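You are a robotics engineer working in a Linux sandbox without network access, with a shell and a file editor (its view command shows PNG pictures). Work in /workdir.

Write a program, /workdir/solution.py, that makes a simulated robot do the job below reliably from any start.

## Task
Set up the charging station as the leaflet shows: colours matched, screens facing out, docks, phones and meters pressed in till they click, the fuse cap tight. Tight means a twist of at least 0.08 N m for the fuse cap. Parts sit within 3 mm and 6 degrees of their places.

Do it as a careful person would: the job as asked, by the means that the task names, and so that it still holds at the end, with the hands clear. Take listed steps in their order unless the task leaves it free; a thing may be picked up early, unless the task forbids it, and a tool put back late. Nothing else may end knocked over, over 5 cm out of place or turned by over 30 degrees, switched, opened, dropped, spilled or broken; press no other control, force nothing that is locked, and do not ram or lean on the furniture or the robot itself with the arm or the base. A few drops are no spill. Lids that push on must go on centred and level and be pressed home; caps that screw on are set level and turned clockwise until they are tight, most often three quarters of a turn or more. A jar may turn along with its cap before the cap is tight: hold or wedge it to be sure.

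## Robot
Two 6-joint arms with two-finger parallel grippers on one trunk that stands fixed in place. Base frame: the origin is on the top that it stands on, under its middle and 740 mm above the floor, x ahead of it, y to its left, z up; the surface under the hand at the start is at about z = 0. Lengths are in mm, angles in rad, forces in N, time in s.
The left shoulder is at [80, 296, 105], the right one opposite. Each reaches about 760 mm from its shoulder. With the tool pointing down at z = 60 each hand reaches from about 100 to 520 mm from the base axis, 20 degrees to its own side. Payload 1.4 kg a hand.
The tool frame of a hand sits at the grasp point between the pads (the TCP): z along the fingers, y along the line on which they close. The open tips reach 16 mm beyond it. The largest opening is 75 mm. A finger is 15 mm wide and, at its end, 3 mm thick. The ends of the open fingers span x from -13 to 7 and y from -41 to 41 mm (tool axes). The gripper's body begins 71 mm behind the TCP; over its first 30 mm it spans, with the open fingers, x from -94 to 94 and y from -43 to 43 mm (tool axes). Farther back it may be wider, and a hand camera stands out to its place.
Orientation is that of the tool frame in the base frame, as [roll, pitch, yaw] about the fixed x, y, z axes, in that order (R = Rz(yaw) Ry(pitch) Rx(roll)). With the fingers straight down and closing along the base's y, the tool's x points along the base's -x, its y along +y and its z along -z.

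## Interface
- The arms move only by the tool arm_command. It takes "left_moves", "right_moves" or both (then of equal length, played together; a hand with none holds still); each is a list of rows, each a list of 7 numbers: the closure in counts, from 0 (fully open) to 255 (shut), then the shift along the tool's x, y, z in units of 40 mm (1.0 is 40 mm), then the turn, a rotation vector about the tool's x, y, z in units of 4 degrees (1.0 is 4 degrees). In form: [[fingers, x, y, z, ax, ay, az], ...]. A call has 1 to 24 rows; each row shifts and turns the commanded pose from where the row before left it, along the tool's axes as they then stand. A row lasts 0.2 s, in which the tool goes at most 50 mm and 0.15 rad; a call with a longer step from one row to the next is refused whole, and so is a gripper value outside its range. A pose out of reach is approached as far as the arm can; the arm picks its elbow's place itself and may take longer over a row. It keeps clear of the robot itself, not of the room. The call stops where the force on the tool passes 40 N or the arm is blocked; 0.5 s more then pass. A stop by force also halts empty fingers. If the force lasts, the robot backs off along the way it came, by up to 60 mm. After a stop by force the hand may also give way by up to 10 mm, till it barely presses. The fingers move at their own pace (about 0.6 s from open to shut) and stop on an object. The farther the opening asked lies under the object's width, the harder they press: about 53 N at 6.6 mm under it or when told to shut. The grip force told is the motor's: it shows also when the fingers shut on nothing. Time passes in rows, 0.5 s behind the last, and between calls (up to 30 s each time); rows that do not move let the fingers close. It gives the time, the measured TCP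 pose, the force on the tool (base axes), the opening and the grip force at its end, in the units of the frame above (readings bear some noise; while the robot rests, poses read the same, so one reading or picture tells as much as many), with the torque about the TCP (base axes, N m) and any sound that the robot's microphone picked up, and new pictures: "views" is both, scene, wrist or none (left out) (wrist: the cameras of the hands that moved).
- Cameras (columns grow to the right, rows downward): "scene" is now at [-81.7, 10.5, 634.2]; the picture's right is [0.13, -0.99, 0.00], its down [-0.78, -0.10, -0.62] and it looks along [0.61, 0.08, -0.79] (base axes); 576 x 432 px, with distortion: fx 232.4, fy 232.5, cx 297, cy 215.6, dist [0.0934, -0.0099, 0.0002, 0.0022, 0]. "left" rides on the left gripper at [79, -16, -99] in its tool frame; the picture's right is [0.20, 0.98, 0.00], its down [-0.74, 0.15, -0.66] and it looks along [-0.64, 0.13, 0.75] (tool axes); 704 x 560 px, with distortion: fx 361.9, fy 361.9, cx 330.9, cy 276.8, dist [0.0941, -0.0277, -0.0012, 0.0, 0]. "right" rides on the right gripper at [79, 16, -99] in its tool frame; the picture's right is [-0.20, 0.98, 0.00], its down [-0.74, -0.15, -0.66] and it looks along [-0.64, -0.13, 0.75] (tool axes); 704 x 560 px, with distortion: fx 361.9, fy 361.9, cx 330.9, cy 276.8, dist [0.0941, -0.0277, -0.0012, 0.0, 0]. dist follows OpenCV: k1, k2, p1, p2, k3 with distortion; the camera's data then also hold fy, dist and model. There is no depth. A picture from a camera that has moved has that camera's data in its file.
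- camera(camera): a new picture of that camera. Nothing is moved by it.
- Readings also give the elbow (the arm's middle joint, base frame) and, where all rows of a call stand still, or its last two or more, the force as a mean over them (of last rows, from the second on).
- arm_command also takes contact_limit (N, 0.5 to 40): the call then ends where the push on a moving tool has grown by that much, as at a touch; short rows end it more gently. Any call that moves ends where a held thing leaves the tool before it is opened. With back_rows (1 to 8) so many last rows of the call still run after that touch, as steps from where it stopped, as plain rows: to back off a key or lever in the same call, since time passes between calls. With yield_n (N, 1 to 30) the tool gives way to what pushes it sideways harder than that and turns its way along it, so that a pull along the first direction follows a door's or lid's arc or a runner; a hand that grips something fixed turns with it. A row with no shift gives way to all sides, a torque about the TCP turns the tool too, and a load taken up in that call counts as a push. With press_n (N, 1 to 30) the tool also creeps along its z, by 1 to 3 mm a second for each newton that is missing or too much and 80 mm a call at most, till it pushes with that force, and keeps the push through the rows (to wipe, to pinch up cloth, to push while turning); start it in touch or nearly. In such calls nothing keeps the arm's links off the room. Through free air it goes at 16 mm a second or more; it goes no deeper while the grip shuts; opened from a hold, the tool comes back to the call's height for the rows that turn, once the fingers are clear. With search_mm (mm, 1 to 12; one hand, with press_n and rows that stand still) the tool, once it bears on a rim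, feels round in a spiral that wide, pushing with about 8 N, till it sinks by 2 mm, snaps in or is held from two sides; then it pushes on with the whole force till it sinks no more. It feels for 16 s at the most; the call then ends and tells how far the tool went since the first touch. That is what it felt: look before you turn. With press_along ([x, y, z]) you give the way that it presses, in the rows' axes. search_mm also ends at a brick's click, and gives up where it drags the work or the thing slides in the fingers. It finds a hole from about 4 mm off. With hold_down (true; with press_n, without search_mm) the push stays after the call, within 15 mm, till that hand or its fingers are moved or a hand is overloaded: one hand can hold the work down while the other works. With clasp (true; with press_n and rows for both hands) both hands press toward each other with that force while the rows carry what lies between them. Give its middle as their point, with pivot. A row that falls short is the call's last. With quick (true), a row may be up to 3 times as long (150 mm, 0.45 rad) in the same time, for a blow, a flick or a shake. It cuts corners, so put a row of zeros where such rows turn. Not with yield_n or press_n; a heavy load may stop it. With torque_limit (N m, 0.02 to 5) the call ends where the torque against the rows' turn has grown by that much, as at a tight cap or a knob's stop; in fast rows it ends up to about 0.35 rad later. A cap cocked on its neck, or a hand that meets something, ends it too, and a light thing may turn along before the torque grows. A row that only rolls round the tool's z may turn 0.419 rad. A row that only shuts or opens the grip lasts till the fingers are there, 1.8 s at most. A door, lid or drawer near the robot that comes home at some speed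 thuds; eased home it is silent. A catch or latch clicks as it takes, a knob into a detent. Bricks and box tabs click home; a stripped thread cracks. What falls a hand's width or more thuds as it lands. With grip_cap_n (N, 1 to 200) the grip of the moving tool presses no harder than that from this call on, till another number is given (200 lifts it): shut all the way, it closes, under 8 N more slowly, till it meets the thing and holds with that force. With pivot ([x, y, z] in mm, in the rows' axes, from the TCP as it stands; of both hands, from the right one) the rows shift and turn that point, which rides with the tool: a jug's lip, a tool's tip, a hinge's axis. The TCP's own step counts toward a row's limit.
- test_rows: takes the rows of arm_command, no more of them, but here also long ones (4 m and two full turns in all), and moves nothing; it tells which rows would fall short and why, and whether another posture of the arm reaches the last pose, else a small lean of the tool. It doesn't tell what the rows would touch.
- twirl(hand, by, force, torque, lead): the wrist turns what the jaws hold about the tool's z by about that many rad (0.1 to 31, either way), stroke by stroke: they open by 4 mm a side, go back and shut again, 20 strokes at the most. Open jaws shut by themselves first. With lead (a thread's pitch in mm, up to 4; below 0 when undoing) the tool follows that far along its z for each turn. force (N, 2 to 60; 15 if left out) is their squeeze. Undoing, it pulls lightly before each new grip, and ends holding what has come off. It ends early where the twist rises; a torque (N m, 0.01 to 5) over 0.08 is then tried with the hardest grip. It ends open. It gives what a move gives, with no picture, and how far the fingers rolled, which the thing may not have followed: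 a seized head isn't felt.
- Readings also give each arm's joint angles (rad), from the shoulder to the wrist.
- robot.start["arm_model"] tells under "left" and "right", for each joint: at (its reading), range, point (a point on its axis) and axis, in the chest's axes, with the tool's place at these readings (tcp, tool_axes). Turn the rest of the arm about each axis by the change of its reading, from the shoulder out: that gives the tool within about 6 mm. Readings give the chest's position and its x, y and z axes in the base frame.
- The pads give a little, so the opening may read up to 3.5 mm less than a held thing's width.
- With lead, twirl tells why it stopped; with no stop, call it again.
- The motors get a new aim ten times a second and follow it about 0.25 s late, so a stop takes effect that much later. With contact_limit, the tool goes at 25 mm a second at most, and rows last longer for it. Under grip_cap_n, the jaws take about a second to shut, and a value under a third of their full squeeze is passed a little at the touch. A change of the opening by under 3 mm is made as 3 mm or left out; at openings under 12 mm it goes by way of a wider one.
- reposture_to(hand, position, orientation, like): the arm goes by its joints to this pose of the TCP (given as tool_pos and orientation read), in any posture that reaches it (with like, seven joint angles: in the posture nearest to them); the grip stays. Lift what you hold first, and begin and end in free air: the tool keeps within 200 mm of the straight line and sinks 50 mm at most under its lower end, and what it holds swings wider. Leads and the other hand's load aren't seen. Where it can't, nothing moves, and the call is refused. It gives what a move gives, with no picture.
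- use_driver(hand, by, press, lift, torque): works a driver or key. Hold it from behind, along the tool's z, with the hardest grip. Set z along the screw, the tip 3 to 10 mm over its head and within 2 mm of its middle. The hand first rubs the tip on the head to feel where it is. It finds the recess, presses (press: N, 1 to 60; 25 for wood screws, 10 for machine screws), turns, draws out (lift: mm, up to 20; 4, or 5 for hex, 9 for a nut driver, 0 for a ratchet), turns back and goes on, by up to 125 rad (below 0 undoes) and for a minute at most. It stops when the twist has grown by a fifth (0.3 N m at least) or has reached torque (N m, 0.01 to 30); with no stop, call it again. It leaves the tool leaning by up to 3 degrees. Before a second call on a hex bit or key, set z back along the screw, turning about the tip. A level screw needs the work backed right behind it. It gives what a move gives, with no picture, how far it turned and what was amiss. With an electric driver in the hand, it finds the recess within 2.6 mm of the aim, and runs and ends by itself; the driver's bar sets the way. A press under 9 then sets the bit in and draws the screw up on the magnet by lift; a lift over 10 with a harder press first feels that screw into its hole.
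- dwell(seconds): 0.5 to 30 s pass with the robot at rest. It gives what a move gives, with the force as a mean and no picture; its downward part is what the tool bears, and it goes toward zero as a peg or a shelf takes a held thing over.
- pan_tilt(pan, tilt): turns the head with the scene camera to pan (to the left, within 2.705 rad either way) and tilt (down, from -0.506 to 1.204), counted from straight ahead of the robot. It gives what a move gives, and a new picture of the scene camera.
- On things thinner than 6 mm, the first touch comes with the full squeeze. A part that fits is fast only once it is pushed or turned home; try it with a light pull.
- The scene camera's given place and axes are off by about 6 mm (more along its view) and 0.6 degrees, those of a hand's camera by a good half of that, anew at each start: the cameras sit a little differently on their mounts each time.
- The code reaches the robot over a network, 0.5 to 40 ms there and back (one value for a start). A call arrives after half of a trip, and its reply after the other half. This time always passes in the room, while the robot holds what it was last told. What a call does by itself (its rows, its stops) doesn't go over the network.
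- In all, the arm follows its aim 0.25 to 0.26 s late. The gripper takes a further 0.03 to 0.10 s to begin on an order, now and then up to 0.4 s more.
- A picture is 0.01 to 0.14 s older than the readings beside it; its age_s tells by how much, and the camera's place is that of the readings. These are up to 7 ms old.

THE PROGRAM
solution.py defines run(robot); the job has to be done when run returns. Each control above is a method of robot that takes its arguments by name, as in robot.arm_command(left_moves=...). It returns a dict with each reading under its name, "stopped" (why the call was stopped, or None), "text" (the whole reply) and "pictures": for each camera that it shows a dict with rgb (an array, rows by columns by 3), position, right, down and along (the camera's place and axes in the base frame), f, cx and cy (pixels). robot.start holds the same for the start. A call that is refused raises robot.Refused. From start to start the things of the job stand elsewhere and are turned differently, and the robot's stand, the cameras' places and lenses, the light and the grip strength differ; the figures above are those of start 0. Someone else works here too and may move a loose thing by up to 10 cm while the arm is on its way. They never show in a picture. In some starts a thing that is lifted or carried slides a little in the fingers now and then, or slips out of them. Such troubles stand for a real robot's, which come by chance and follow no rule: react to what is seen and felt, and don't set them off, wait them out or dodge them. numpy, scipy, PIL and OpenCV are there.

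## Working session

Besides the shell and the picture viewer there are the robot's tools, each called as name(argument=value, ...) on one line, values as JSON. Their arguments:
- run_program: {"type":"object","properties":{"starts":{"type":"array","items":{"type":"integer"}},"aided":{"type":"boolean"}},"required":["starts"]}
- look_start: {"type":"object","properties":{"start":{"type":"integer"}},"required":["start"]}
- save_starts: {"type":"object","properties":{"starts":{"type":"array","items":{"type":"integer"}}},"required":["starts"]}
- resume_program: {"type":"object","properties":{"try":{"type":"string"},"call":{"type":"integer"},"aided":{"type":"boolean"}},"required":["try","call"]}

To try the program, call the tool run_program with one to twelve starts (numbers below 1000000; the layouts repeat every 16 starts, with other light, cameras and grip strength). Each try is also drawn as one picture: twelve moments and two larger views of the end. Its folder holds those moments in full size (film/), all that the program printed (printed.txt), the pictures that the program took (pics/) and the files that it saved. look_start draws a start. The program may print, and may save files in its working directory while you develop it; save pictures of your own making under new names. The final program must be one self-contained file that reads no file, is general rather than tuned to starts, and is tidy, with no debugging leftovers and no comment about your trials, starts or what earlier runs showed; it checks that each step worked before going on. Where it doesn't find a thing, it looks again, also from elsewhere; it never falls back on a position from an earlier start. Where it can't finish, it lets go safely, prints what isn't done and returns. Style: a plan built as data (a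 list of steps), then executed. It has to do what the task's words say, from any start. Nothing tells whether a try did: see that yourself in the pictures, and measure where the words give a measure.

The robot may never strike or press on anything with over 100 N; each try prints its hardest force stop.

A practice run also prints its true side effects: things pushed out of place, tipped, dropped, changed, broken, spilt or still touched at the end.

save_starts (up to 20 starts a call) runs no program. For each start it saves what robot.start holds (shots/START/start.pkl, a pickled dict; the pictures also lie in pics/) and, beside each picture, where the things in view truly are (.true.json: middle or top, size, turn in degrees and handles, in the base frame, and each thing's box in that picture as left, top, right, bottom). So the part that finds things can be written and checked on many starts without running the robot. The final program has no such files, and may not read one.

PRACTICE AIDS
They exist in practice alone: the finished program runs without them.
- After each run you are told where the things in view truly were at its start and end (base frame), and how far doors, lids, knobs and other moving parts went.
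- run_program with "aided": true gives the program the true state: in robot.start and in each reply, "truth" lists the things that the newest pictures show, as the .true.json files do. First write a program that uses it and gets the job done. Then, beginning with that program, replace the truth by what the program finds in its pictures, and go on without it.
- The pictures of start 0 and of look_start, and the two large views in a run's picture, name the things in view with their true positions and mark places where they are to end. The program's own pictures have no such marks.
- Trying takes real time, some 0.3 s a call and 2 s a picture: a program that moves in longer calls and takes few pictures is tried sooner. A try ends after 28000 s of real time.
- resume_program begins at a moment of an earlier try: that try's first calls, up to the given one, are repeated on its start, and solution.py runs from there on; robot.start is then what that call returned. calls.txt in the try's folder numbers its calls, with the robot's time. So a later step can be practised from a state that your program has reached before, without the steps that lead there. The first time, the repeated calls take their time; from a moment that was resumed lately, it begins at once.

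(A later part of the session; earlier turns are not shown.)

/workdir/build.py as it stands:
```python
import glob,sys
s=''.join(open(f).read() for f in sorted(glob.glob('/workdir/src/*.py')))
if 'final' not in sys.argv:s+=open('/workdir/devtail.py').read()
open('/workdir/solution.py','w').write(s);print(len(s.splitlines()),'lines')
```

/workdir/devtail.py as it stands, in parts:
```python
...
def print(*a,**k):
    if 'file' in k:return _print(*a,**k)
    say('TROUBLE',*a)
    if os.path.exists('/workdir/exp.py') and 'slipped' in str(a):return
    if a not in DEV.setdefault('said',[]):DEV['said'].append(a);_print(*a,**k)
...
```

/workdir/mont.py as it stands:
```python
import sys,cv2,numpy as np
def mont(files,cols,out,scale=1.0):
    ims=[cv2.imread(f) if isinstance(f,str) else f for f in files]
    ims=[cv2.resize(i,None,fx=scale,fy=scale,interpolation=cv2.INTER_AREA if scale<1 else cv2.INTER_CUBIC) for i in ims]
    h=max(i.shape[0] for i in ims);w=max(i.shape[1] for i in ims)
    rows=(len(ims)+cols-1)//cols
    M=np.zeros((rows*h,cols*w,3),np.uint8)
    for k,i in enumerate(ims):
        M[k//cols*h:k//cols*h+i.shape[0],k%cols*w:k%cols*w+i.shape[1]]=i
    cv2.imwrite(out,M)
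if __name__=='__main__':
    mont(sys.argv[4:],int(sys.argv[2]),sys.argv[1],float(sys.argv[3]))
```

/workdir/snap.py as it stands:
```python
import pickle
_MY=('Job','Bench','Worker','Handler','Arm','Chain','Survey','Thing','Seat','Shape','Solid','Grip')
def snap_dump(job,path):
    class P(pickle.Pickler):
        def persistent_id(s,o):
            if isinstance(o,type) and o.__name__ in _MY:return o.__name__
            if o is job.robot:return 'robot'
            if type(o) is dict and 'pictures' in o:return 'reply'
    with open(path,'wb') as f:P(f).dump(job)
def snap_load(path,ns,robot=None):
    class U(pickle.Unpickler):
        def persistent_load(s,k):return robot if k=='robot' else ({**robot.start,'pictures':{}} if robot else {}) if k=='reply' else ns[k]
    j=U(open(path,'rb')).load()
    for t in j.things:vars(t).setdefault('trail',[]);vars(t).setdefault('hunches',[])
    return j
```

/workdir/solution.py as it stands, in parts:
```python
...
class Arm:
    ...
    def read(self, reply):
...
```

```bash
cd /workdir; cat src/45_arm.py src/50_survey.py
```

```text
# ---------------------------------------------------------------- moving an arm

# Per joint: N m per rad; the lag by friction in rad, unloaded and per N m; the bend in rad per N m; the play in rad.
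STIFFNESS = np.array([78, 78, 78, 10, 10, 10.0])
FRICTION = np.array([[6, 3.6, 3.6, 9.9, 10.5, 10.5], [0, 1.95, 1.95, 3.5, 5, 0]]) / 1000
SAG = np.array([0, 1, 5, 10, 5, 5]) / 1000
BACKLASH = np.array([3.3, 0.8, 0.4, 1.1, 2.4, 2.1]) / 1000
SHOULDER, WRIST = np.array([[0, 1, 0, 0, 0, 0], [0, 0, 0, 1, 1, 0]])
WIDEST = 75.0
PINCH = np.array([-1.0, 0.0, 6.0])
PHONE_WEIGHT = 1.3


class Trouble(Exception):
    """Something did not go as planned."""


class Missing(Trouble):
    """A part is nowhere to be seen."""

    def __init__(self, part):
        super().__init__(f"the {part.name} was not found")
        self.part = part


class Arm:
    """One arm. q is what its motors read and told what they were told; errors turn q into the true angles."""

    def __init__(self, robot, side):
        self.robot, self.side, self.chain = robot, side, Chain(robot.start, side)
        self.errors = np.array([np.zeros(6), SAG, BACKLASH, np.zeros(6)])
        self.slack, self.closure, self.clicked = np.zeros(6), 0.0, False
        self.held = self.in_hand = self.hold_doubt = self.width = None
        self.read(robot.start)
        self.told = self.q.copy()
        self.gains = View(robot.start["pictures"][side]).gains
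        self.nominal_mount = inv(self.chain.forward(self.q)[0][0]) @ View(robot.start["pictures"][side]).T
        self.mount, self.mount_support = self.nominal_mount, 0.5
        self.parked = self.solve(pose((220, 380 if side == "left" else -320, 280), tool_axes(15 * (side == "left"), 45)))[0][0]

    def read(self, reply):
        self.reply = reply
        value = lambda name: np.array(reply[f"{self.side}_{name}"], float)
        q = value("joint angles")[JOINTS]
        told = pose(value("tool_pos"), Rotation.from_euler("xyz", value("orientation")).as_matrix())
        T, noise = self.chain.forward(q)[0][0], np.repeat([0.12, 0.0006], 3)
        J = self.chain.jacobian(q)[0] / noise[:, None]
        miss = (gap(T, told).reshape(2, 3) @ T[:3, :3].T).ravel() / noise
        self.q = q + np.linalg.solve(J.T @ J + np.eye(6) / 0.0006 ** 2, J.T @ miss)
        self.opening, self.force = float(value("finger_gap")), value("contact_force")

    def load(self, q):
        """Torque of the held part's weight about each joint, in N m."""
        if self.held is None or self.held.kind != "phone":
            return np.zeros_like(np.atleast_2d(q))
        return -PHONE_WEIGHT / 1000 * self.chain.jacobian(q, apply(self.in_hand, self.held.middle))[:, 2]

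    def droop(self, q):
        """How far the joints give way to the weight that the motors do not make up for."""
        return (self.load(q) + 0.03 * self.chain.own_weight(q)) / STIFFNESS

    def friction(self, q):
        return FRICTION[0] + FRICTION[1] * abs(self.chain.own_weight(q) + self.load(q))

    @property
    def aim(self):
        """Where the motors would come to rest without friction."""
        return self.told + self.droop(self.told)[0]

    def error_terms(self, q, slack):
        """What each kind of error (offset, sag, backlash, local rest) is multiplied with."""
        q = np.atleast_2d(q)
        return np.stack([np.ones_like(q), self.chain.own_weight(q) + self.load(q), -slack + 0 * q, np.ones_like(q)], 1)

    def true_angles(self, q, slack):
        return q + (self.error_terms(q, slack) * self.errors).sum(1)

    def motor_angles(self, true, slack=0.0):
        return true - (self.error_terms(true, slack) * self.errors).sum(1)

    @property
    def angles(self):
        return self.true_angles(self.q, self.slack)[0]

    @property
    def tool(self):
        return self.chain.forward(self.angles)[0][0]

    @property
    def foot(self):
        """The point that pushes, in the tool frame."""
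        return self.in_hand[:3, 3] if self.held else PINCH

    def blinds(self):
        """What hides things from the hand's camera, as (shape, pose in the hand, margin)."""
        hand = [(finger_shape(round(self.opening)) + PALM, np.eye(4), 1.5)]
        return hand + [(self.held.shape, self.in_hand, 1.5)] if self.held else hand

    def solve(self, T):
        """True joint angles for tool poses, and how far their motors stay from the ends of their ranges."""
        true, margin = self.chain.inverse(T)
        return true, np.minimum(margin + 0.02, self.chain.margin(true - self.errors[0]))

    def send(self, aims, opening=None, look=False, **options):
        """Plays one row for each of the aims. Gives why the arm was stopped, if it was."""
        aims = np.asarray(aims)
        if opening is not None:
            self.closure = float(np.clip(255 * (1 - opening / WIDEST), 0, 255))
        told = np.clip(aims - self.droop(aims), self.chain.range[:, 0] + 0.004, self.chain.range[:, 1] - 0.004)
        for first in range(0, len(aims), 24):
            part = slice(first, first + 24)
            poses = self.chain.forward(np.r_[[self.told], told[part]])[0]
            rows = [[self.closure, *(gap(A, B) / np.repeat([40, np.radians(4)], 3)).tolist()]
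                    for A, B in zip(poses, poses[1:])]
            views = "wrist" if look and part.stop >= len(aims) else "none"
            before = self.q
            self.take(self.robot.arm_command(**{self.side + "_moves": rows}, views=views, **options))
            stopped = self.reply["stopped"] or ("out of reach" if "out of reach" in self.reply["text"] else None)
            self.track_slack(before, [] if stopped else aims[part])
            self.told = self.q.copy() if stopped else told[part][-1]
            if self.has_lost():
                raise Trouble(f"the {self.held.name} slipped out of the hand")
            if stopped:
                return stopped
        return None

    def has_lost(self):
        return self.held is not None and self.opening < self.width - 3.5

    def track_slack(self, start, aims):
        """Notes on which side of its backlash each joint lies, from how far it has gone since it last turned round."""
        at, way, lag = start, np.zeros(6), self.friction(self.q)[0]
        for aim in aims:
            dragged = np.clip(at, aim - lag, aim + lag)
            back = (dragged - at) * way < 0
            self.slack = np.clip(self.slack + back * (at - start) / BACKLASH, -1, 1)
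            start, way, at = np.where(back, at, start), np.where(dragged == at, way, dragged - at), dragged
        self.slack = np.clip(self.slack + (self.q - start) / np.maximum(BACKLASH, 0.0015), -1, 1)

    def take(self, reply):
        self.read(reply)
        heard = " ".join(line for line in reply["text"].lower().splitlines() if line.startswith("heard"))
        for sound in re.findall("snap|click|pop", heard):
            self.clicked = sound != "pop"

    def rows(self, path, pace=1.0):
        """Aims along a path of aims, at a share of full speed, starting and ending gently."""
        path = np.asarray(path)
        pieces = np.maximum(np.ceil(abs(np.diff(path, axis=0)).max(1) / 0.03).astype(int), 1)
        path = np.concatenate([np.linspace(a, b, n, endpoint=False) for a, b, n in zip(path, path[1:], pieces)] + [path[-1:]])
        T = self.chain.forward(path)[0]
        turn = Rotation.from_matrix(T[:-1, :3, :3].transpose(0, 2, 1) @ T[1:, :3, :3]).magnitude()
        cost = np.max([norm(np.diff(T[:, :3, 3], axis=0)) / 45, turn / 0.135, abs(np.diff(path, axis=0)).max(1) / 0.2], 0)
        cost = np.r_[0, np.cumsum(cost + 1e-9)]
        for count in itertools.count(1):
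            speeds = np.minimum(pace, np.minimum(0.4 * np.arange(1, count + 1), 0.12 * 2.2 ** np.arange(count)[::-1].clip(0, 9)))
            if speeds.sum() >= cost[-1]:
                marks = np.cumsum(speeds) / speeds.sum() * cost[-1]
                return np.stack([np.interp(marks, cost, column) for column in path.T], 1)

    def lead(self, path):
        """Aims for true joint angles: each motor that has to move leads by what friction takes."""
        way, trail, aims = np.zeros(6), self.angles, []
        for true, motor, lag in zip(path, self.motor_angles(path), self.friction(path)):
            moves = abs(true - trail) > 0.0012
            way, trail = np.where(moves, np.sign(true - trail), way), np.where(moves, true, trail)
            aims.append(np.where(way, motor + way * (lag + self.errors[2]), self.q))
        return np.array(aims)

    def play(self, aims, rest=1, **options):
        """Sends aims, splitting steps that are too long."""
        T = self.chain.forward(np.r_[[self.aim], aims])[0]
        steps = [gap(A, B) for A, B in zip(T, T[1:])]
        counts = [int(max(norm(d[:3]) / 47, norm(d[3:]) / 0.14)) + 1 for d in steps]
        aims = np.concatenate([np.linspace(a, b, n + 1)[1:] for a, b, n in zip([self.aim, *aims], aims, counts)])
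        return self.send(np.r_[aims, np.tile(aims[-1], (rest, 1))], **options)

    def follow(self, path, pace=1.0, **options):
        """Moves through true joint angles."""
        return self.play(self.lead(self.rows(np.r_[[self.angles], np.reshape(path, (-1, 6))], 0.85 * pace)), **options)

    def line(self, goal):
        """Joint angles along the straight way of the tool to a pose. At a joint's end the tool leans, but keeps its way."""
        here = self.tool
        count = int(max(norm(gap(here, goal)[:3]) / 12, norm(gap(here, goal)[3:]) / 0.1)) + 1
        T = np.array([between(here, goal, (k + 1) / count) for k in range(count)])
        q, margin = self.solve(T)
        for _ in range(3 * (margin.min() < 0)):
            q = np.clip(q, *(self.chain.range + self.errors[0][:, None] + (0.01, -0.01)).T)
            miss = (T - self.chain.forward(q)[0])[:, :3] @ np.r_[self.foot, 1]
            q[:, :3] += (np.linalg.pinv(self.chain.jacobian(q, self.foot)[:, :3, :3], 0.1) @ miss[..., None])[..., 0]
        return q

    def comes_free(self, goal, pace):
        """Goes straight to a pose. Says whether the hand got at least half way there, and was not held back."""
        far = norm(gap(self.tool, goal)[:3])
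        return self.follow(self.line(goal), pace) == "out of reach" or norm(gap(self.tool, goal)[:3]) < max(far / 2, 6)

    def reach(self, goal, within=1.5):
        """Goes slowly to a nearby pose, and once more if the pinch is not there."""
        for _ in range(2):
            if self.follow(self.line(goal), 0.2) or norm(apply(goal, PINCH) - apply(self.tool, PINCH)) < within:
                break

    def sight(self, point):
        """The turns of the shoulder and of two wrist joints that bring the foot to a point."""
        J = self.chain.jacobian(self.angles, self.foot)[0, :3] * (SHOULDER + WRIST)
        return np.linalg.pinv(J) @ (point - apply(self.tool, self.foot))

    def steer(self, point):
        """Turns the wrist until the shoulder alone can lower the foot on to a point."""
        for _ in range(6):
            turn = self.sight(point) * WRIST
            way = np.sign(turn) * (abs(turn) > 0.003)
            if not way.any():
                return
            lag = np.clip((self.aim - self.q) * way, *np.outer((1, 1.6), self.friction(self.q)))
            self.send([self.q + way * (abs(turn) + lag + BACKLASH * (1 - way * self.slack))] * 2)

    def lower(self, point, beyond, **options):
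        """Lowers the foot by the shoulder alone, while friction holds the other joints."""
        turn, lag = self.sight(point - beyond * Z), self.friction(self.q)[0]
        return self.play([self.q + (share * turn + lag) * SHOULDER for share in (0.3, 0.55, 0.8, 1)], **options)

    def press(self, true, pushes, **options):
        """Aims at joint angles and so far beyond them that the foot gives each of the pushes in turn.

        A push is a force in N and a twist about the vertical in N m.
        """
        J, lag = self.chain.jacobian(true, self.foot)[0], self.friction(true)
        torques = np.reshape(pushes, (-1, 4)) @ np.r_[J[:3] / 1000, J[5:]]
        bends = (1 / STIFFNESS + self.errors[1]) * torques + np.tanh(torques / (2 * lag * STIFFNESS)) * lag
        return self.play(self.motor_angles(true) + bends, **options)

    def set_fingers(self, opening, **options):
        return self.send([self.aim], opening, **options)

    def settle(self):
        """Aims the motors where they stand. That ends any push, and the drift that the rows gather."""
        told = self.q - self.droop(self.q)[0]
        T = self.chain.forward(told)[0][0]
        try:
            self.take(self.robot.reposture_to(hand=self.side, position=T[:3, 3].tolist(), like=np.insert(told, 2, 0).tolist(),
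                                              orientation=Rotation.from_matrix(T[:3, :3]).as_euler("xyz").tolist()))
            self.told = told
        except self.robot.Refused:
            self.play([self.q])

# ---------------------------------------------------------------- calibration

ERROR_DOUBT = np.array([[35, 25, 25, 50, 40, 70], [0.1, 1.5, 2.5, 6, 6, 3], [1.2, 1, 1, 1.2, 1.2, 1.2], [2.5, 2, 2.5, 4, 4, 4]]) / 1000
HEAD_DOUBT, HEAD_TURN = spread((5, 5, 9), 0.6), spread(1.0, 0.15)


class Survey:
    """A Kalman filter over the errors of both arms and of the head camera, and over the poses of all things."""

    def __init__(self, arms, things):
        self.arms, self.things, self.head = arms, things, np.zeros(6)
        self.cov = block_diag(*map(self.first_doubt, arms), HEAD_DOUBT, np.zeros((6 * len(things),) * 2))
        sizes = [ERROR_DOUBT.size] * len(arms) + [6] * (len(things) + 1)
        self.slot = {key: np.arange(end - size, end) for key, size, end in zip([*arms, None, *things], sizes, np.cumsum(sizes))}
        self.last = {arm: arm.q for arm in arms}

    @staticmethod
    def first_doubt(arm):
        """The joints may be far off, but in such a way that the fingertips are not."""
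        cov = np.diag(ERROR_DOUBT.ravel() ** 2)
        H = np.tile(arm.chain.jacobian(arm.q)[0, :3], 4) * arm.error_terms(arm.q, 0.0).ravel()
        return cov - cov @ H.T @ np.linalg.solve(H @ cov @ H.T + np.diag([14, 14, 6]) ** 2, H @ cov)

    def put(self, thing, T, cov, on=None):
        """Starts afresh with a thing at T, give or take cov. It shares the doubt of what it stands on."""
        own, base = self.slot[thing], self.slot[on]
        A = carry_over(inv(on.T) @ T) if on else np.zeros((6, 6))
        shared = A @ self.cov[base]
        self.cov[own], self.cov[:, own] = shared, shared.T
        self.cov[np.ix_(own, own)] = shared[:, base] @ A.T + cov
        thing.T = T

    def save(self):
        return self.cov.copy(), [thing.T for thing in self.things]

    def restore(self, saved):
        """Takes back what has been put since saving."""
        self.cov = saved[0].copy()
        for thing, T in zip(self.things, saved[1]):
            thing.T = T

    def view(self, picture, arm=None):
        """A view from the head or an arm as it stands. The arm's local error fades with the way that it has gone."""
        view = View(picture, arm.gains if arm else None)
        view.arm = arm
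        if arm:
            local, keep = self.slot[arm][-6:], (0.6 if arm.held else 0.93) * np.exp(-norm(arm.q - self.last[arm]) / 0.6)
            self.cov[local] *= keep
            self.cov[:, local] *= keep
            self.cov[local, local] += (1 - keep ** 2) * ERROR_DOUBT[-1] ** 2
            arm.errors[-1] *= keep
            view.q, view.terms, self.last[arm] = arm.q, arm.error_terms(arm.q, arm.slack)[0], arm.q
        else:
            self.cov[np.ix_(self.slot[None], self.slot[None])] += HEAD_TURN
        self.locate(view)
        return view

    def locate(self, view):
        """Sets the view's pose, and how it moves with each of its errors."""
        arm = view.arm
        if not arm:
            view.T, view.slopes = view.read @ step(self.head), np.eye(6)
            return
        true = view.q + (view.terms * arm.errors).sum(0)
        tool = arm.chain.forward(true)[0][0]
        view.T = tool @ arm.mount
        J = block_diag(view.T[:3, :3].T, view.T[:3, :3].T) @ arm.chain.jacobian(true, arm.mount[:3, 3])[0]
        view.slopes = np.tile(J, 4) * view.terms.ravel()
        view.blinds = [(shape, tool @ T, grow) for shape, T, grow in arm.blinds()]

    def slopes(self, view, thing):
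        """How the pose that a thing has in a view changes with the unknowns."""
        H = np.zeros((6, len(self.cov)))
        H[:, self.slot[view.arm]] = -carry_over(inv(view.T) @ thing.T) @ view.slopes
        H[:, self.slot[thing]] = np.eye(6)
        return H

    def doubt(self, view, thing):
        H = self.slopes(view, thing)
        return H @ self.cov @ H.T

    def sway(self, thing, against):
        """The doubt in mm of a thing's place on the bench, measured from another."""
        H = np.c_[np.eye(6), -carry_over(inv(against.T) @ thing.T)][:2]
        both = np.r_[self.slot[thing], self.slot[against]]
        return np.sqrt(abs(np.trace(H @ self.cov[np.ix_(both, both)] @ H.T)))

    def learn(self, view, thing, fit):
        weight = np.linalg.solve(np.eye(6) + fit.info @ thing.roughness, fit.info)
        seen, done = inv(view.T) @ fit.T, np.zeros(len(self.cov))
        for _ in range(3):
            H = self.slopes(view, thing)
            gain = self.cov @ H.T @ np.linalg.solve(np.eye(6) + weight @ H @ self.cov @ H.T, weight)
            change = gain @ (gap(thing.T, view.T @ seen) + H @ done) - done
            done += change
            self.head = self.head + change[self.slot[None]]
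            for arm in self.arms:
                arm.errors = arm.errors + change[self.slot[arm]].reshape(-1, 6)
            for other in self.things:
                other.T = None if other.T is None else other.T @ step(change[self.slot[other]])
            self.locate(view)
        self.cov -= gain @ H @ self.cov
        self.cov = (self.cov + self.cov.T) / 2
```

```bash
cd /workdir; python build.py final; python - <<'E'
import ast,re,collections
s=open('/workdir/solution.py').read()
t=ast.parse(s)
names=collections.Counter(re.findall(r'[A-Za-z_]\w*',s))
for n in ast.walk(t):
    if isinstance(n,(ast.FunctionDef,ast.ClassDef)) and names[n.name]<2 and not n.name.startswith('__'):print('unused def',n.name)
for n in t.body:
    if isinstance(n,ast.Assign):
        for x in ast.walk(n.targets[0]):
            if isinstance(x,ast.Name) and names[x.id]<2:print('unused const',x.id)
# attributes stored but never loaded
st=collections.Counter();ld=collections.Counter()
for n in ast.walk(t):
    if isinstance(n,ast.Attribute):(st if isinstance(n.ctx,ast.Store) else ld)[n.attr]+=1
print('write-only attrs',[a for a in st if not ld[a]])
print('unused methods',[n.name for c in t.body if isinstance(c,ast.ClassDef) for n in c.body if isinstance(n,ast.FunctionDef) and not ld[n.name] and not n.name.startswith('__')])
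# unused args / locals
for n in ast.walk(t):
    if isinstance(n,ast.FunctionDef):
        used={x.id for x in ast.walk(n) if isinstance(x,ast.Name) and isinstance(x.ctx,ast.Load)}
        for a in n.args.args:
            if a.arg not in used and a.arg!='self':print('unused arg',n.name,a.arg)
        for x in ast.walk(n):
            if isinstance(x,ast.Name) and isinstance(x.ctx,ast.Store) and x.id not in used and x.id!='_':print('unused local',n.name,x.id)
L=[len(l) for l in s.splitlines()]
print(max(L),sum(l>120 for l in L),sum(l>130 for l in L))
E
cat devtail.py | head -150
```

```text
2354 lines
unused def run
write-only attrs ['edges', 'holds_part', 'P', 'force']
unused methods ['moved']
140 58 9

# ---- dev only
import pickle,os,sys,time,traceback
np.set_printoptions(precision=2,suppress=True,linewidth=200)
_src=open('/workdir/dev.py').read();exec(_src[_src.index('def show'):_src.index('from mont')])
DEV=dict(clock=0,n=0,job=None,log=None,pic=0,last=None,img=True)
def say(*a):
    print('%6.1f #%d'%(DEV['clock'],DEV['n']),*a,file=DEV['log'],flush=True)
class Tap:
    def __init__(s,r):
        s.r=r;s.start=r.start;s.Refused=r.Refused;s.f=open('tape.pkl','wb') if not isinstance(r,Replay) else None
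        if s.f:pickle.dump(r.start,s.f)
    def __getattr__(s,name):
        def call(**k):
            rep=getattr(s.r,name)(**k);DEV['n']+=1;DEV['clock']=rep.get('clock',DEV['clock']);DEV['last']=rep
            if s.f:
                r2=dict(rep);r2['pictures']={c:{**p,'rgb':cv2.imencode('.png',np.asarray(p['rgb']),[16,1])[1]} for c,p in (rep.get('pictures') or {}).items()};pickle.dump((name,k,r2),s.f);s.f.flush()
            extra=[l for l in rep.get('text','').splitlines() if not l.startswith(('left','right','clock','chest','head','stops so far'))]
            if (extra or rep.get('stopped')) and name!='camera':say('   TEXT',name,rep.get('stopped'),extra)
            return rep
        return call
class Replay:
    class Refused(Exception):pass
    def __init__(s,d):s.f=open(d+'/tape.pkl','rb');s.start=pickle.load(s.f)
    def __getattr__(s,name):
        def call(**k):
            n,k0,rep=pickle.load(s.f);assert n==name,(n,name)
            for p in rep['pictures'].values():p['rgb']=cv2.imdecode(p['rgb'],1)
            return rep
        return call
exec(open('/workdir/snap.py').read())
def snapshot(j):
    if DEV['img']:os.makedirs('snap',exist_ok=True);snap_dump(j,'snap/%d.pkl'%DEV['n'])
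def resume(d,n,live):
    j=snap_load('/workdir/runs/%s/snap/%d.pkl'%(d,n),globals(),live);say('RESUMED')
    for a in j.arms:a.read(a.reply)
    return j
_print=print
def print(*a,**k):
    if 'file' in k:return _print(*a,**k)
    say('TROUBLE',*a)
    if os.path.exists('/workdir/exp.py') and 'slipped' in str(a):return
    if a not in DEV.setdefault('said',[]):DEV['said'].append(a);_print(*a,**k)
def before(cls,name,fn):
    old=getattr(cls,name)
    def new(self,*a,**k):fn(self,*a,**k);return old(self,*a,**k)
    setattr(cls,name,new)
before(Job,'attempt',lambda j,st:(say('STEP',st.what),snapshot(j)))
before(Job,'recover',lambda j:snapshot(j))
before(Handler,'route',lambda j,*a:snapshot(j))
before(Handler,'place',lambda j,*a:snapshot(j))
def _lost(j,part,place):
    say('LOST',part.name,place[:3,3]);os.path.exists('/workdir/exp.py') or _print('LOST',part.name,place[:3,3].round(),'#%d'%DEV['n'])

before(Job,'lost',_lost)
def wrap_method(cls,name,after):
    old=getattr(cls,name)
    def new(self,*a,**k):
        r=old(self,*a,**k);after(self,r,*a,**k);return r
    setattr(cls,name,new)
FITS=[]
def _acc(b,r,v,t,f):
    FITS.append((v,f))
    if f.count>=6:say('   fit',t.name,'ok' if r else 'NO',f.count,'%.2f'%f.support,gap(f.guess,f.T)*np.repeat([1,57.3],3))
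wrap_method(Bench,'accept',_acc)
_F=Fit.__init__
def _fi(s,*a,**k):_F(s,*a,**k);DEV['fits']=DEV.get('fits',[])[-1:]+[s]
Fit.__init__=_fi
def _held(b,r,v):
    f=DEV['fits'][-1] if DEV['fits'][-1].shape is not DEV['fits'][-2].shape or DEV['fits'][-1].view is not DEV['fits'][-2].view or DEV['fits'][-1].support>max(.7,DEV['fits'][-2].support+.08) else DEV['fits'][-2];FITS.append((v,f));say('   held',r,f.count,'%.2f'%f.support,gap(f.guess,f.T)*np.repeat([1,57.3],3))
wrap_method(Bench,'see_held',_held)
def flush_pics():
    if FITS and DEV['img']:
        v=FITS[0][0];os.makedirs('dbg',exist_ok=True);cv2.imwrite('dbg/%04d.jpg'%v.n,show(v,[f for _,f in FITS],flip=v.arm is not None),[1,92])
    FITS.clear()
_V=Survey.view
def _view(s,p,arm=None):
    flush_pics();v=_V(s,p,arm);v.n=DEV['n'];return v
Survey.view=_view
wrap_method(Handler,'look_at',lambda j,r,a,s:say('  miss',r*np.repeat([1,57.3],3),'depth',s.depth,'F',a.force))
def _rt(j,r,ps,s,*a):p=r[0];say('ROUTE',p.name,p.T[:3,3],'%.0f'%np.degrees(yaw_of(p.T)),[(g.arm.side,'t%.0f z%.0f w%.0f'%(np.degrees(np.arccos(-g.T[2,2])),apply(g.T,PINCH)[2],g.width),s.T[:2,3]) for g,s in r[1]])
wrap_method(Handler,'route',_rt)
def _fol(a,r,path,pace=1,**k):
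    want=np.reshape(path,(-1,6))[-1];T=a.chain.forward(want)[0][0];pt=a.in_hand[:3,3] if a.held else PINCH
    say('    move',a.side[0],pace,'err',apply(a.tool,pt)-apply(T,pt),'dq',((a.angles-want)*1000).round(),'lag',((a.aim-a.q)*1000).round(),r or '')
wrap_method(Arm,'follow',_fol)
wrap_method(Arm,'press',lambda a,r,g,f,**k:say('    wiggle' if len(f)>11 else '    press',-f[:,2].min(),apply(a.tool,a.foot)-apply(a.chain.forward(g)[0][0],a.foot),'F',a.force,r or ''))
wrap_method(Arm,'sight',lambda a,r,p:say('      sight',(r*1000)[[1,3,4]].round(),apply(a.tool,a.foot)-p))
wrap_method(Arm,'lower',lambda a,r,p,b,**k:say('    lower',apply(a.tool,a.foot)-p,'F',a.force))
wrap_method(Arm,'set_fingers',lambda a,r,o,**k:say('    fingers',o,a.opening,a.reply[a.side+'_grip_force']))
wrap_method(Job,'stroke',lambda j,r,a,*x:say('STROKE',r,a.reply[a.side+'_moment']))
_run=run
def run(robot):
    DEV['log']=open('log.txt','w');t0=time.process_time();robot=Tap(robot)
    try:
        if os.path.exists('/workdir/exp.py'):
            open('exp.py','w').write(open('/workdir/exp.py').read());exec(open('/workdir/exp.py').read(),globals());experiment(robot,int(os.getcwd().split('start')[-1]))
        else:_run(robot)
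    except Exception:
        say(traceback.format_exc());print(traceback.format_exc()[-400:])
    flush_pics();print('clock %.0f calls %d cpu %.0f'%(DEV['clock'],DEV['n'],time.process_time()-t0))
```

```bash
cd /workdir; grep -n "edges\|\.P\b\|hits" dev.py | head; awk 'length>120{print FILENAME":"FNR": "$0}' src/*.py | sed 's/src\///' | cut -c1-175
```

```text
7:        uv=np.concatenate([f.edges.uv for f in fits if f.count>=6]+[p for p in pts]);lo=np.maximum(uv.min(0)-pad,0).astype(int);hi=np.minimum(uv.max(0)+pad,view.size).astype(int);crop=(*lo,*hi)
15:        if f.count>=6:dots(f.edges.uv[f.hits],(0,255,0));dots(f.edges.uv[~f.hits],(255,0,255))
10_geometry.py:106:         """At which share of the way from eye to each of the points P this body begins (1: nowhere), and by which face."""
20_fit.py:54:     return [(a + z * Z, b + z * Z, *((-unit(a + b), Z) if on_top else (-Z, unit(a + b))), tone, 0) for a, b in zip(P, P[1:])]
20_fit.py:170:                 keep &= (owner == i) | (owner < 0) | (tone != solid.tone) | ~solid.hides(eye, eye + 3 * (P + 1.5 * out - eye))
30_models.py:25: STATION = LABELS + HOUSING + FUSE_HOLDER + Shape([], [m for bay in BAYS for kind in HOLES for m in hole_marks(kind, bay)])
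30_models.py:26: LEAFLET = Shape([Solid([(x + back, y, z) for x, z in ((0, 0), (160, 258)) for y in (-213, 213) for back in (0, 2)], "light")])
35_spot.py:38:     return patches + [(solid.points + foot, look) for foot in sorted(feet, key=lambda p: -p[0]) for solid, look in contents]
35_spot.py:77:             best = max((match_sketch(view, patches, best[1] @ pose(R=rot(Z, k * turn)), 5) for k in (-1, 0, 1)), key=lambda t: t[0])
35_spot.py:87:         found += [match_sketch(view, patches, best @ step(d), reach) for d, (_, best) in zip(shakes, itertools.cycle(found))]
35_spot.py:110:         """The share of the thing's area that a pose leaves unexplained: by its colour, and by an even light on each face."""
35_spot.py:125:     """Places of patches of one look that suit a thing of this size, the best first. known: (points, margin) to leave out."""
35_spot.py:132:             cv2.polylines(mask, [hull], True, 0, max(1, int(2 * margin * view.focus[0] / norm(points.mean(0) - view.T[:3, 3]))))
45_arm.py:40:         self.parked = self.solve(pose((220, 380 if side == "left" else -320, 280), tool_axes(15 * (side == "left"), 45)))[0][0]
45_arm.py:151:         path = np.concatenate([np.linspace(a, b, n, endpoint=False) for a, b, n in zip(path, path[1:], pieces)] + [path[-1:]])
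45_arm.py:154:         cost = np.max([norm(np.diff(T[:, :3, 3], axis=0)) / 45, turn / 0.135, abs(np.diff(path, axis=0)).max(1) / 0.2], 0)
45_arm.py:157:             speeds = np.minimum(pace, np.minimum(0.4 * np.arange(1, count + 1), 0.12 * 2.2 ** np.arange(count)[::-1].clip(0, 9)))
45_arm.py:184:         """Joint angles along the straight way of the tool to a pose. At a joint's end the tool leans, but keeps its way."""
45_arm.py:244:             self.take(self.robot.reposture_to(hand=self.side, position=T[:3, 3].tolist(), like=np.insert(told, 2, 0).tolist(),
50_survey.py:4: ERROR_DOUBT = np.array([[35, 25, 25, 50, 40, 70], [0.1, 1.5, 2.5, 6, 6, 3], [1.2, 1, 1, 1.2, 1.2, 1.2], [2.5, 2, 2.5, 4, 4, 4]]) / 1000
50_survey.py:15:         self.slot = {key: np.arange(end - size, end) for key, size, end in zip([*arms, None, *things], sizes, np.cumsum(sizes))}
55_room.py:18:     return np.sqrt(np.einsum("...k,...k", out, out)) + np.minimum(np.maximum(np.maximum(d[..., 0], d[..., 1]), d[..., 2]), 0)
55_room.py:81:     """A place for a part on a base thing (None: the bench). The hand sets the part in by depth; let go, it sinks by drop.
55_room.py:172:         return (np.minimum(off_line(P, foot, foot + 82 * Z) - 66, off_line(P, joints[:, [1]], joints[:, [2]]) - 38) - balls[:, 3]).min(1)
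55_room.py:175:         """By how many N a push down on a point stays under the hardest one, because its aim comes too near the arm itself."""
55_room.py:178:         return 4 * np.logical_or.accumulate([self.off_itself(q + force * give, opening) < 0 for force in range(10, 35, 4)]).sum(0)
55_room.py:205:         return [start, shifted(start, ways[way] * lengths[length])] if np.isfinite(cost.min()) and clear[0, 0] > least - 3 else None
60_route.py:31:         grips.append(Grip(arm, T, width, ((tilt - best) / 25) ** 2 + (0.8 if deep else 0.1) * k + 0.3 * (width != wide)))
60_route.py:36:     """Grips on a part that lies with its axis up on top, leaning toward its axis ahead. offset: the pinch from its middle."""
60_route.py:76:         """For each grip on the part at T: a cost that grows near the ends of the arm's reach and near poses that failed."""
60_route.py:86:             cost[these] = np.where(margin > (0.04 if seat.base or seat is self.part.seat else 0.08), np.exp(-margin.clip(0) / 0.12), np.inf)
60_route.py:88:                 apart = norm(tools[:, :3, 3] - failed[:3, 3]) / 40 + norm((tools - failed)[:, :3, :3].reshape(-1, 9)) / 0.7
60_route.py:93:         """For each usable grip on the part at T: a cost for things that are near the hand, block its view or limit its push."""
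60_route.py:130:                 costs[fresh[0]] += self.crowding(poses[fresh[0]], seats[fresh[0]], np.isfinite(costs[fresh[0]])) - UNSEEN
65_bench.py:42:             "cap": Seat(self.station, pose((*HOLDER, 6.5)), 13.5, spread((0.3, 0.3, 2), (1, 1, 0.1)), home=True, mouth=3.5)}
65_bench.py:56:         return Room(arm, other.chain.forward(other.parked if other_parked else other.angles)[0][0], self.things, self.survey)
65_bench.py:110:         good = any(fit.count >= count and fit.support >= support for count, support in ENOUGH.get(thing.kind, [(20, 0.65)]))
65_bench.py:119:         """A view from the hand, from its last move if that took one, set right by the station or else by what stands in it."""
65_bench.py:154:         steady, slid = (np.linalg.inv(soften @ fit.info + prior) for prior in (np.linalg.inv(arm.hold_doubt), fit.prior))
65_bench.py:191:         matches = spot_sketch(view, rack_sketch(kind, feet), MAT, range(-40, 41, 10), None if rack.T is None else rack.T[:3, 3])
65_bench.py:202:         """Spots on the bench, then on the station, where the view shows something that may be the part, the likeliest first."""
65_bench.py:227:                 level = resting(part, face, np.r_[apply(fit.T, part.middle)[:2], spot[2]], yaw_of(fit.T[:3, :3] @ face.T))
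65_bench.py:234:         """The fit of the way in which a part lies at a spot, if one way is clearly the best, or has been so in view after view."""
65_bench.py:264:         order = max(itertools.permutations(each), key=lambda slots: (shares + 0.04 * np.eye(len(bays)))[each, slots].sum())
70_worker.py:35:         """The best place (arm, joint angles, camera's position) from which a hand sees a point, away from those taken."""
70_worker.py:40:         ways = np.array(list(itertools.product((-50, -25, 0, 25, 50), range(0, 61, 12), range(-100, 101, 25), (1, 1.3, 1.7))))
70_worker.py:44:             T = np.array([pose(point, tool_axes(bearing + turn, tilt) @ rot(Z, np.radians(roll))) @ pose(-far * distance * Z)
70_worker.py:94:                 self.survey.put(self.leaflet, self.station.T @ pose((145, -15, -36)), spread((4, 45, 1), (0.3, 1, 1)), self.station)
70_worker.py:123:             if thing.T is not None and thing not in self.unsure and not (thing.seat and thing.seat.base) and view.shows(thing):
75_job.py:56:         for seats in (self.stages(part, 1) if part.kind in self.slots else [], self.on_bench(part, face, range(0, 360, 45))):
75_job.py:80:             best = (*Router(part, grips, self.on_bench(part, face, range(0, 360, 60)), rooms, self.setbacks).route((), 1), part)
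75_job.py:114:         arm.in_hand, arm.hold_doubt, arm.clicked = squared(in_hand, apply(grip.T, PINCH), part.kind in ROUND), None, False
75_job.py:137:         way = self.room(arm).way_out(self.holding(arm, seat, 0), arm.opening, (part, arm.in_hand), seat.depth + 10, least=-1)
75_job.py:164:         """Brings the part's foot into the mouth of its seat. It is in once it is seen there, or holds against a light pull."""
75_job.py:251:         """Carries one of the parts one leg of its way into a seat, and tells which. One that slides at once is put back."""
80_plan.py:24:                     cost = tilt / 15 + abs(headings[part].mean()) / 40 + 3 * np.exp(-margin[part].min() / 0.12) - 4 * np.log(count)
80_plan.py:97:             return sorted(BAYS, key=lambda bay: 0 if rack.T is None else -norm(self.seats[kind, bay].T[:3, 3] - rack.T[:3, 3]))
80_plan.py:106:             [Step(f"the {bay} bay's back rest", self.install, (self.rests, self.seats["rest", bay])) for bay in far_first("rest")],
80_plan.py:108:             [Step(f"the {bay} phone", self.install, ([self.phones[bay]], self.seats["phone", bay])) for bay in front_first],
80_plan.py:109:             [Step(f"the {bay} bay's meter", self.install, (self.meters, self.seats["meter", bay])) for bay in far_first("meter")],
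```

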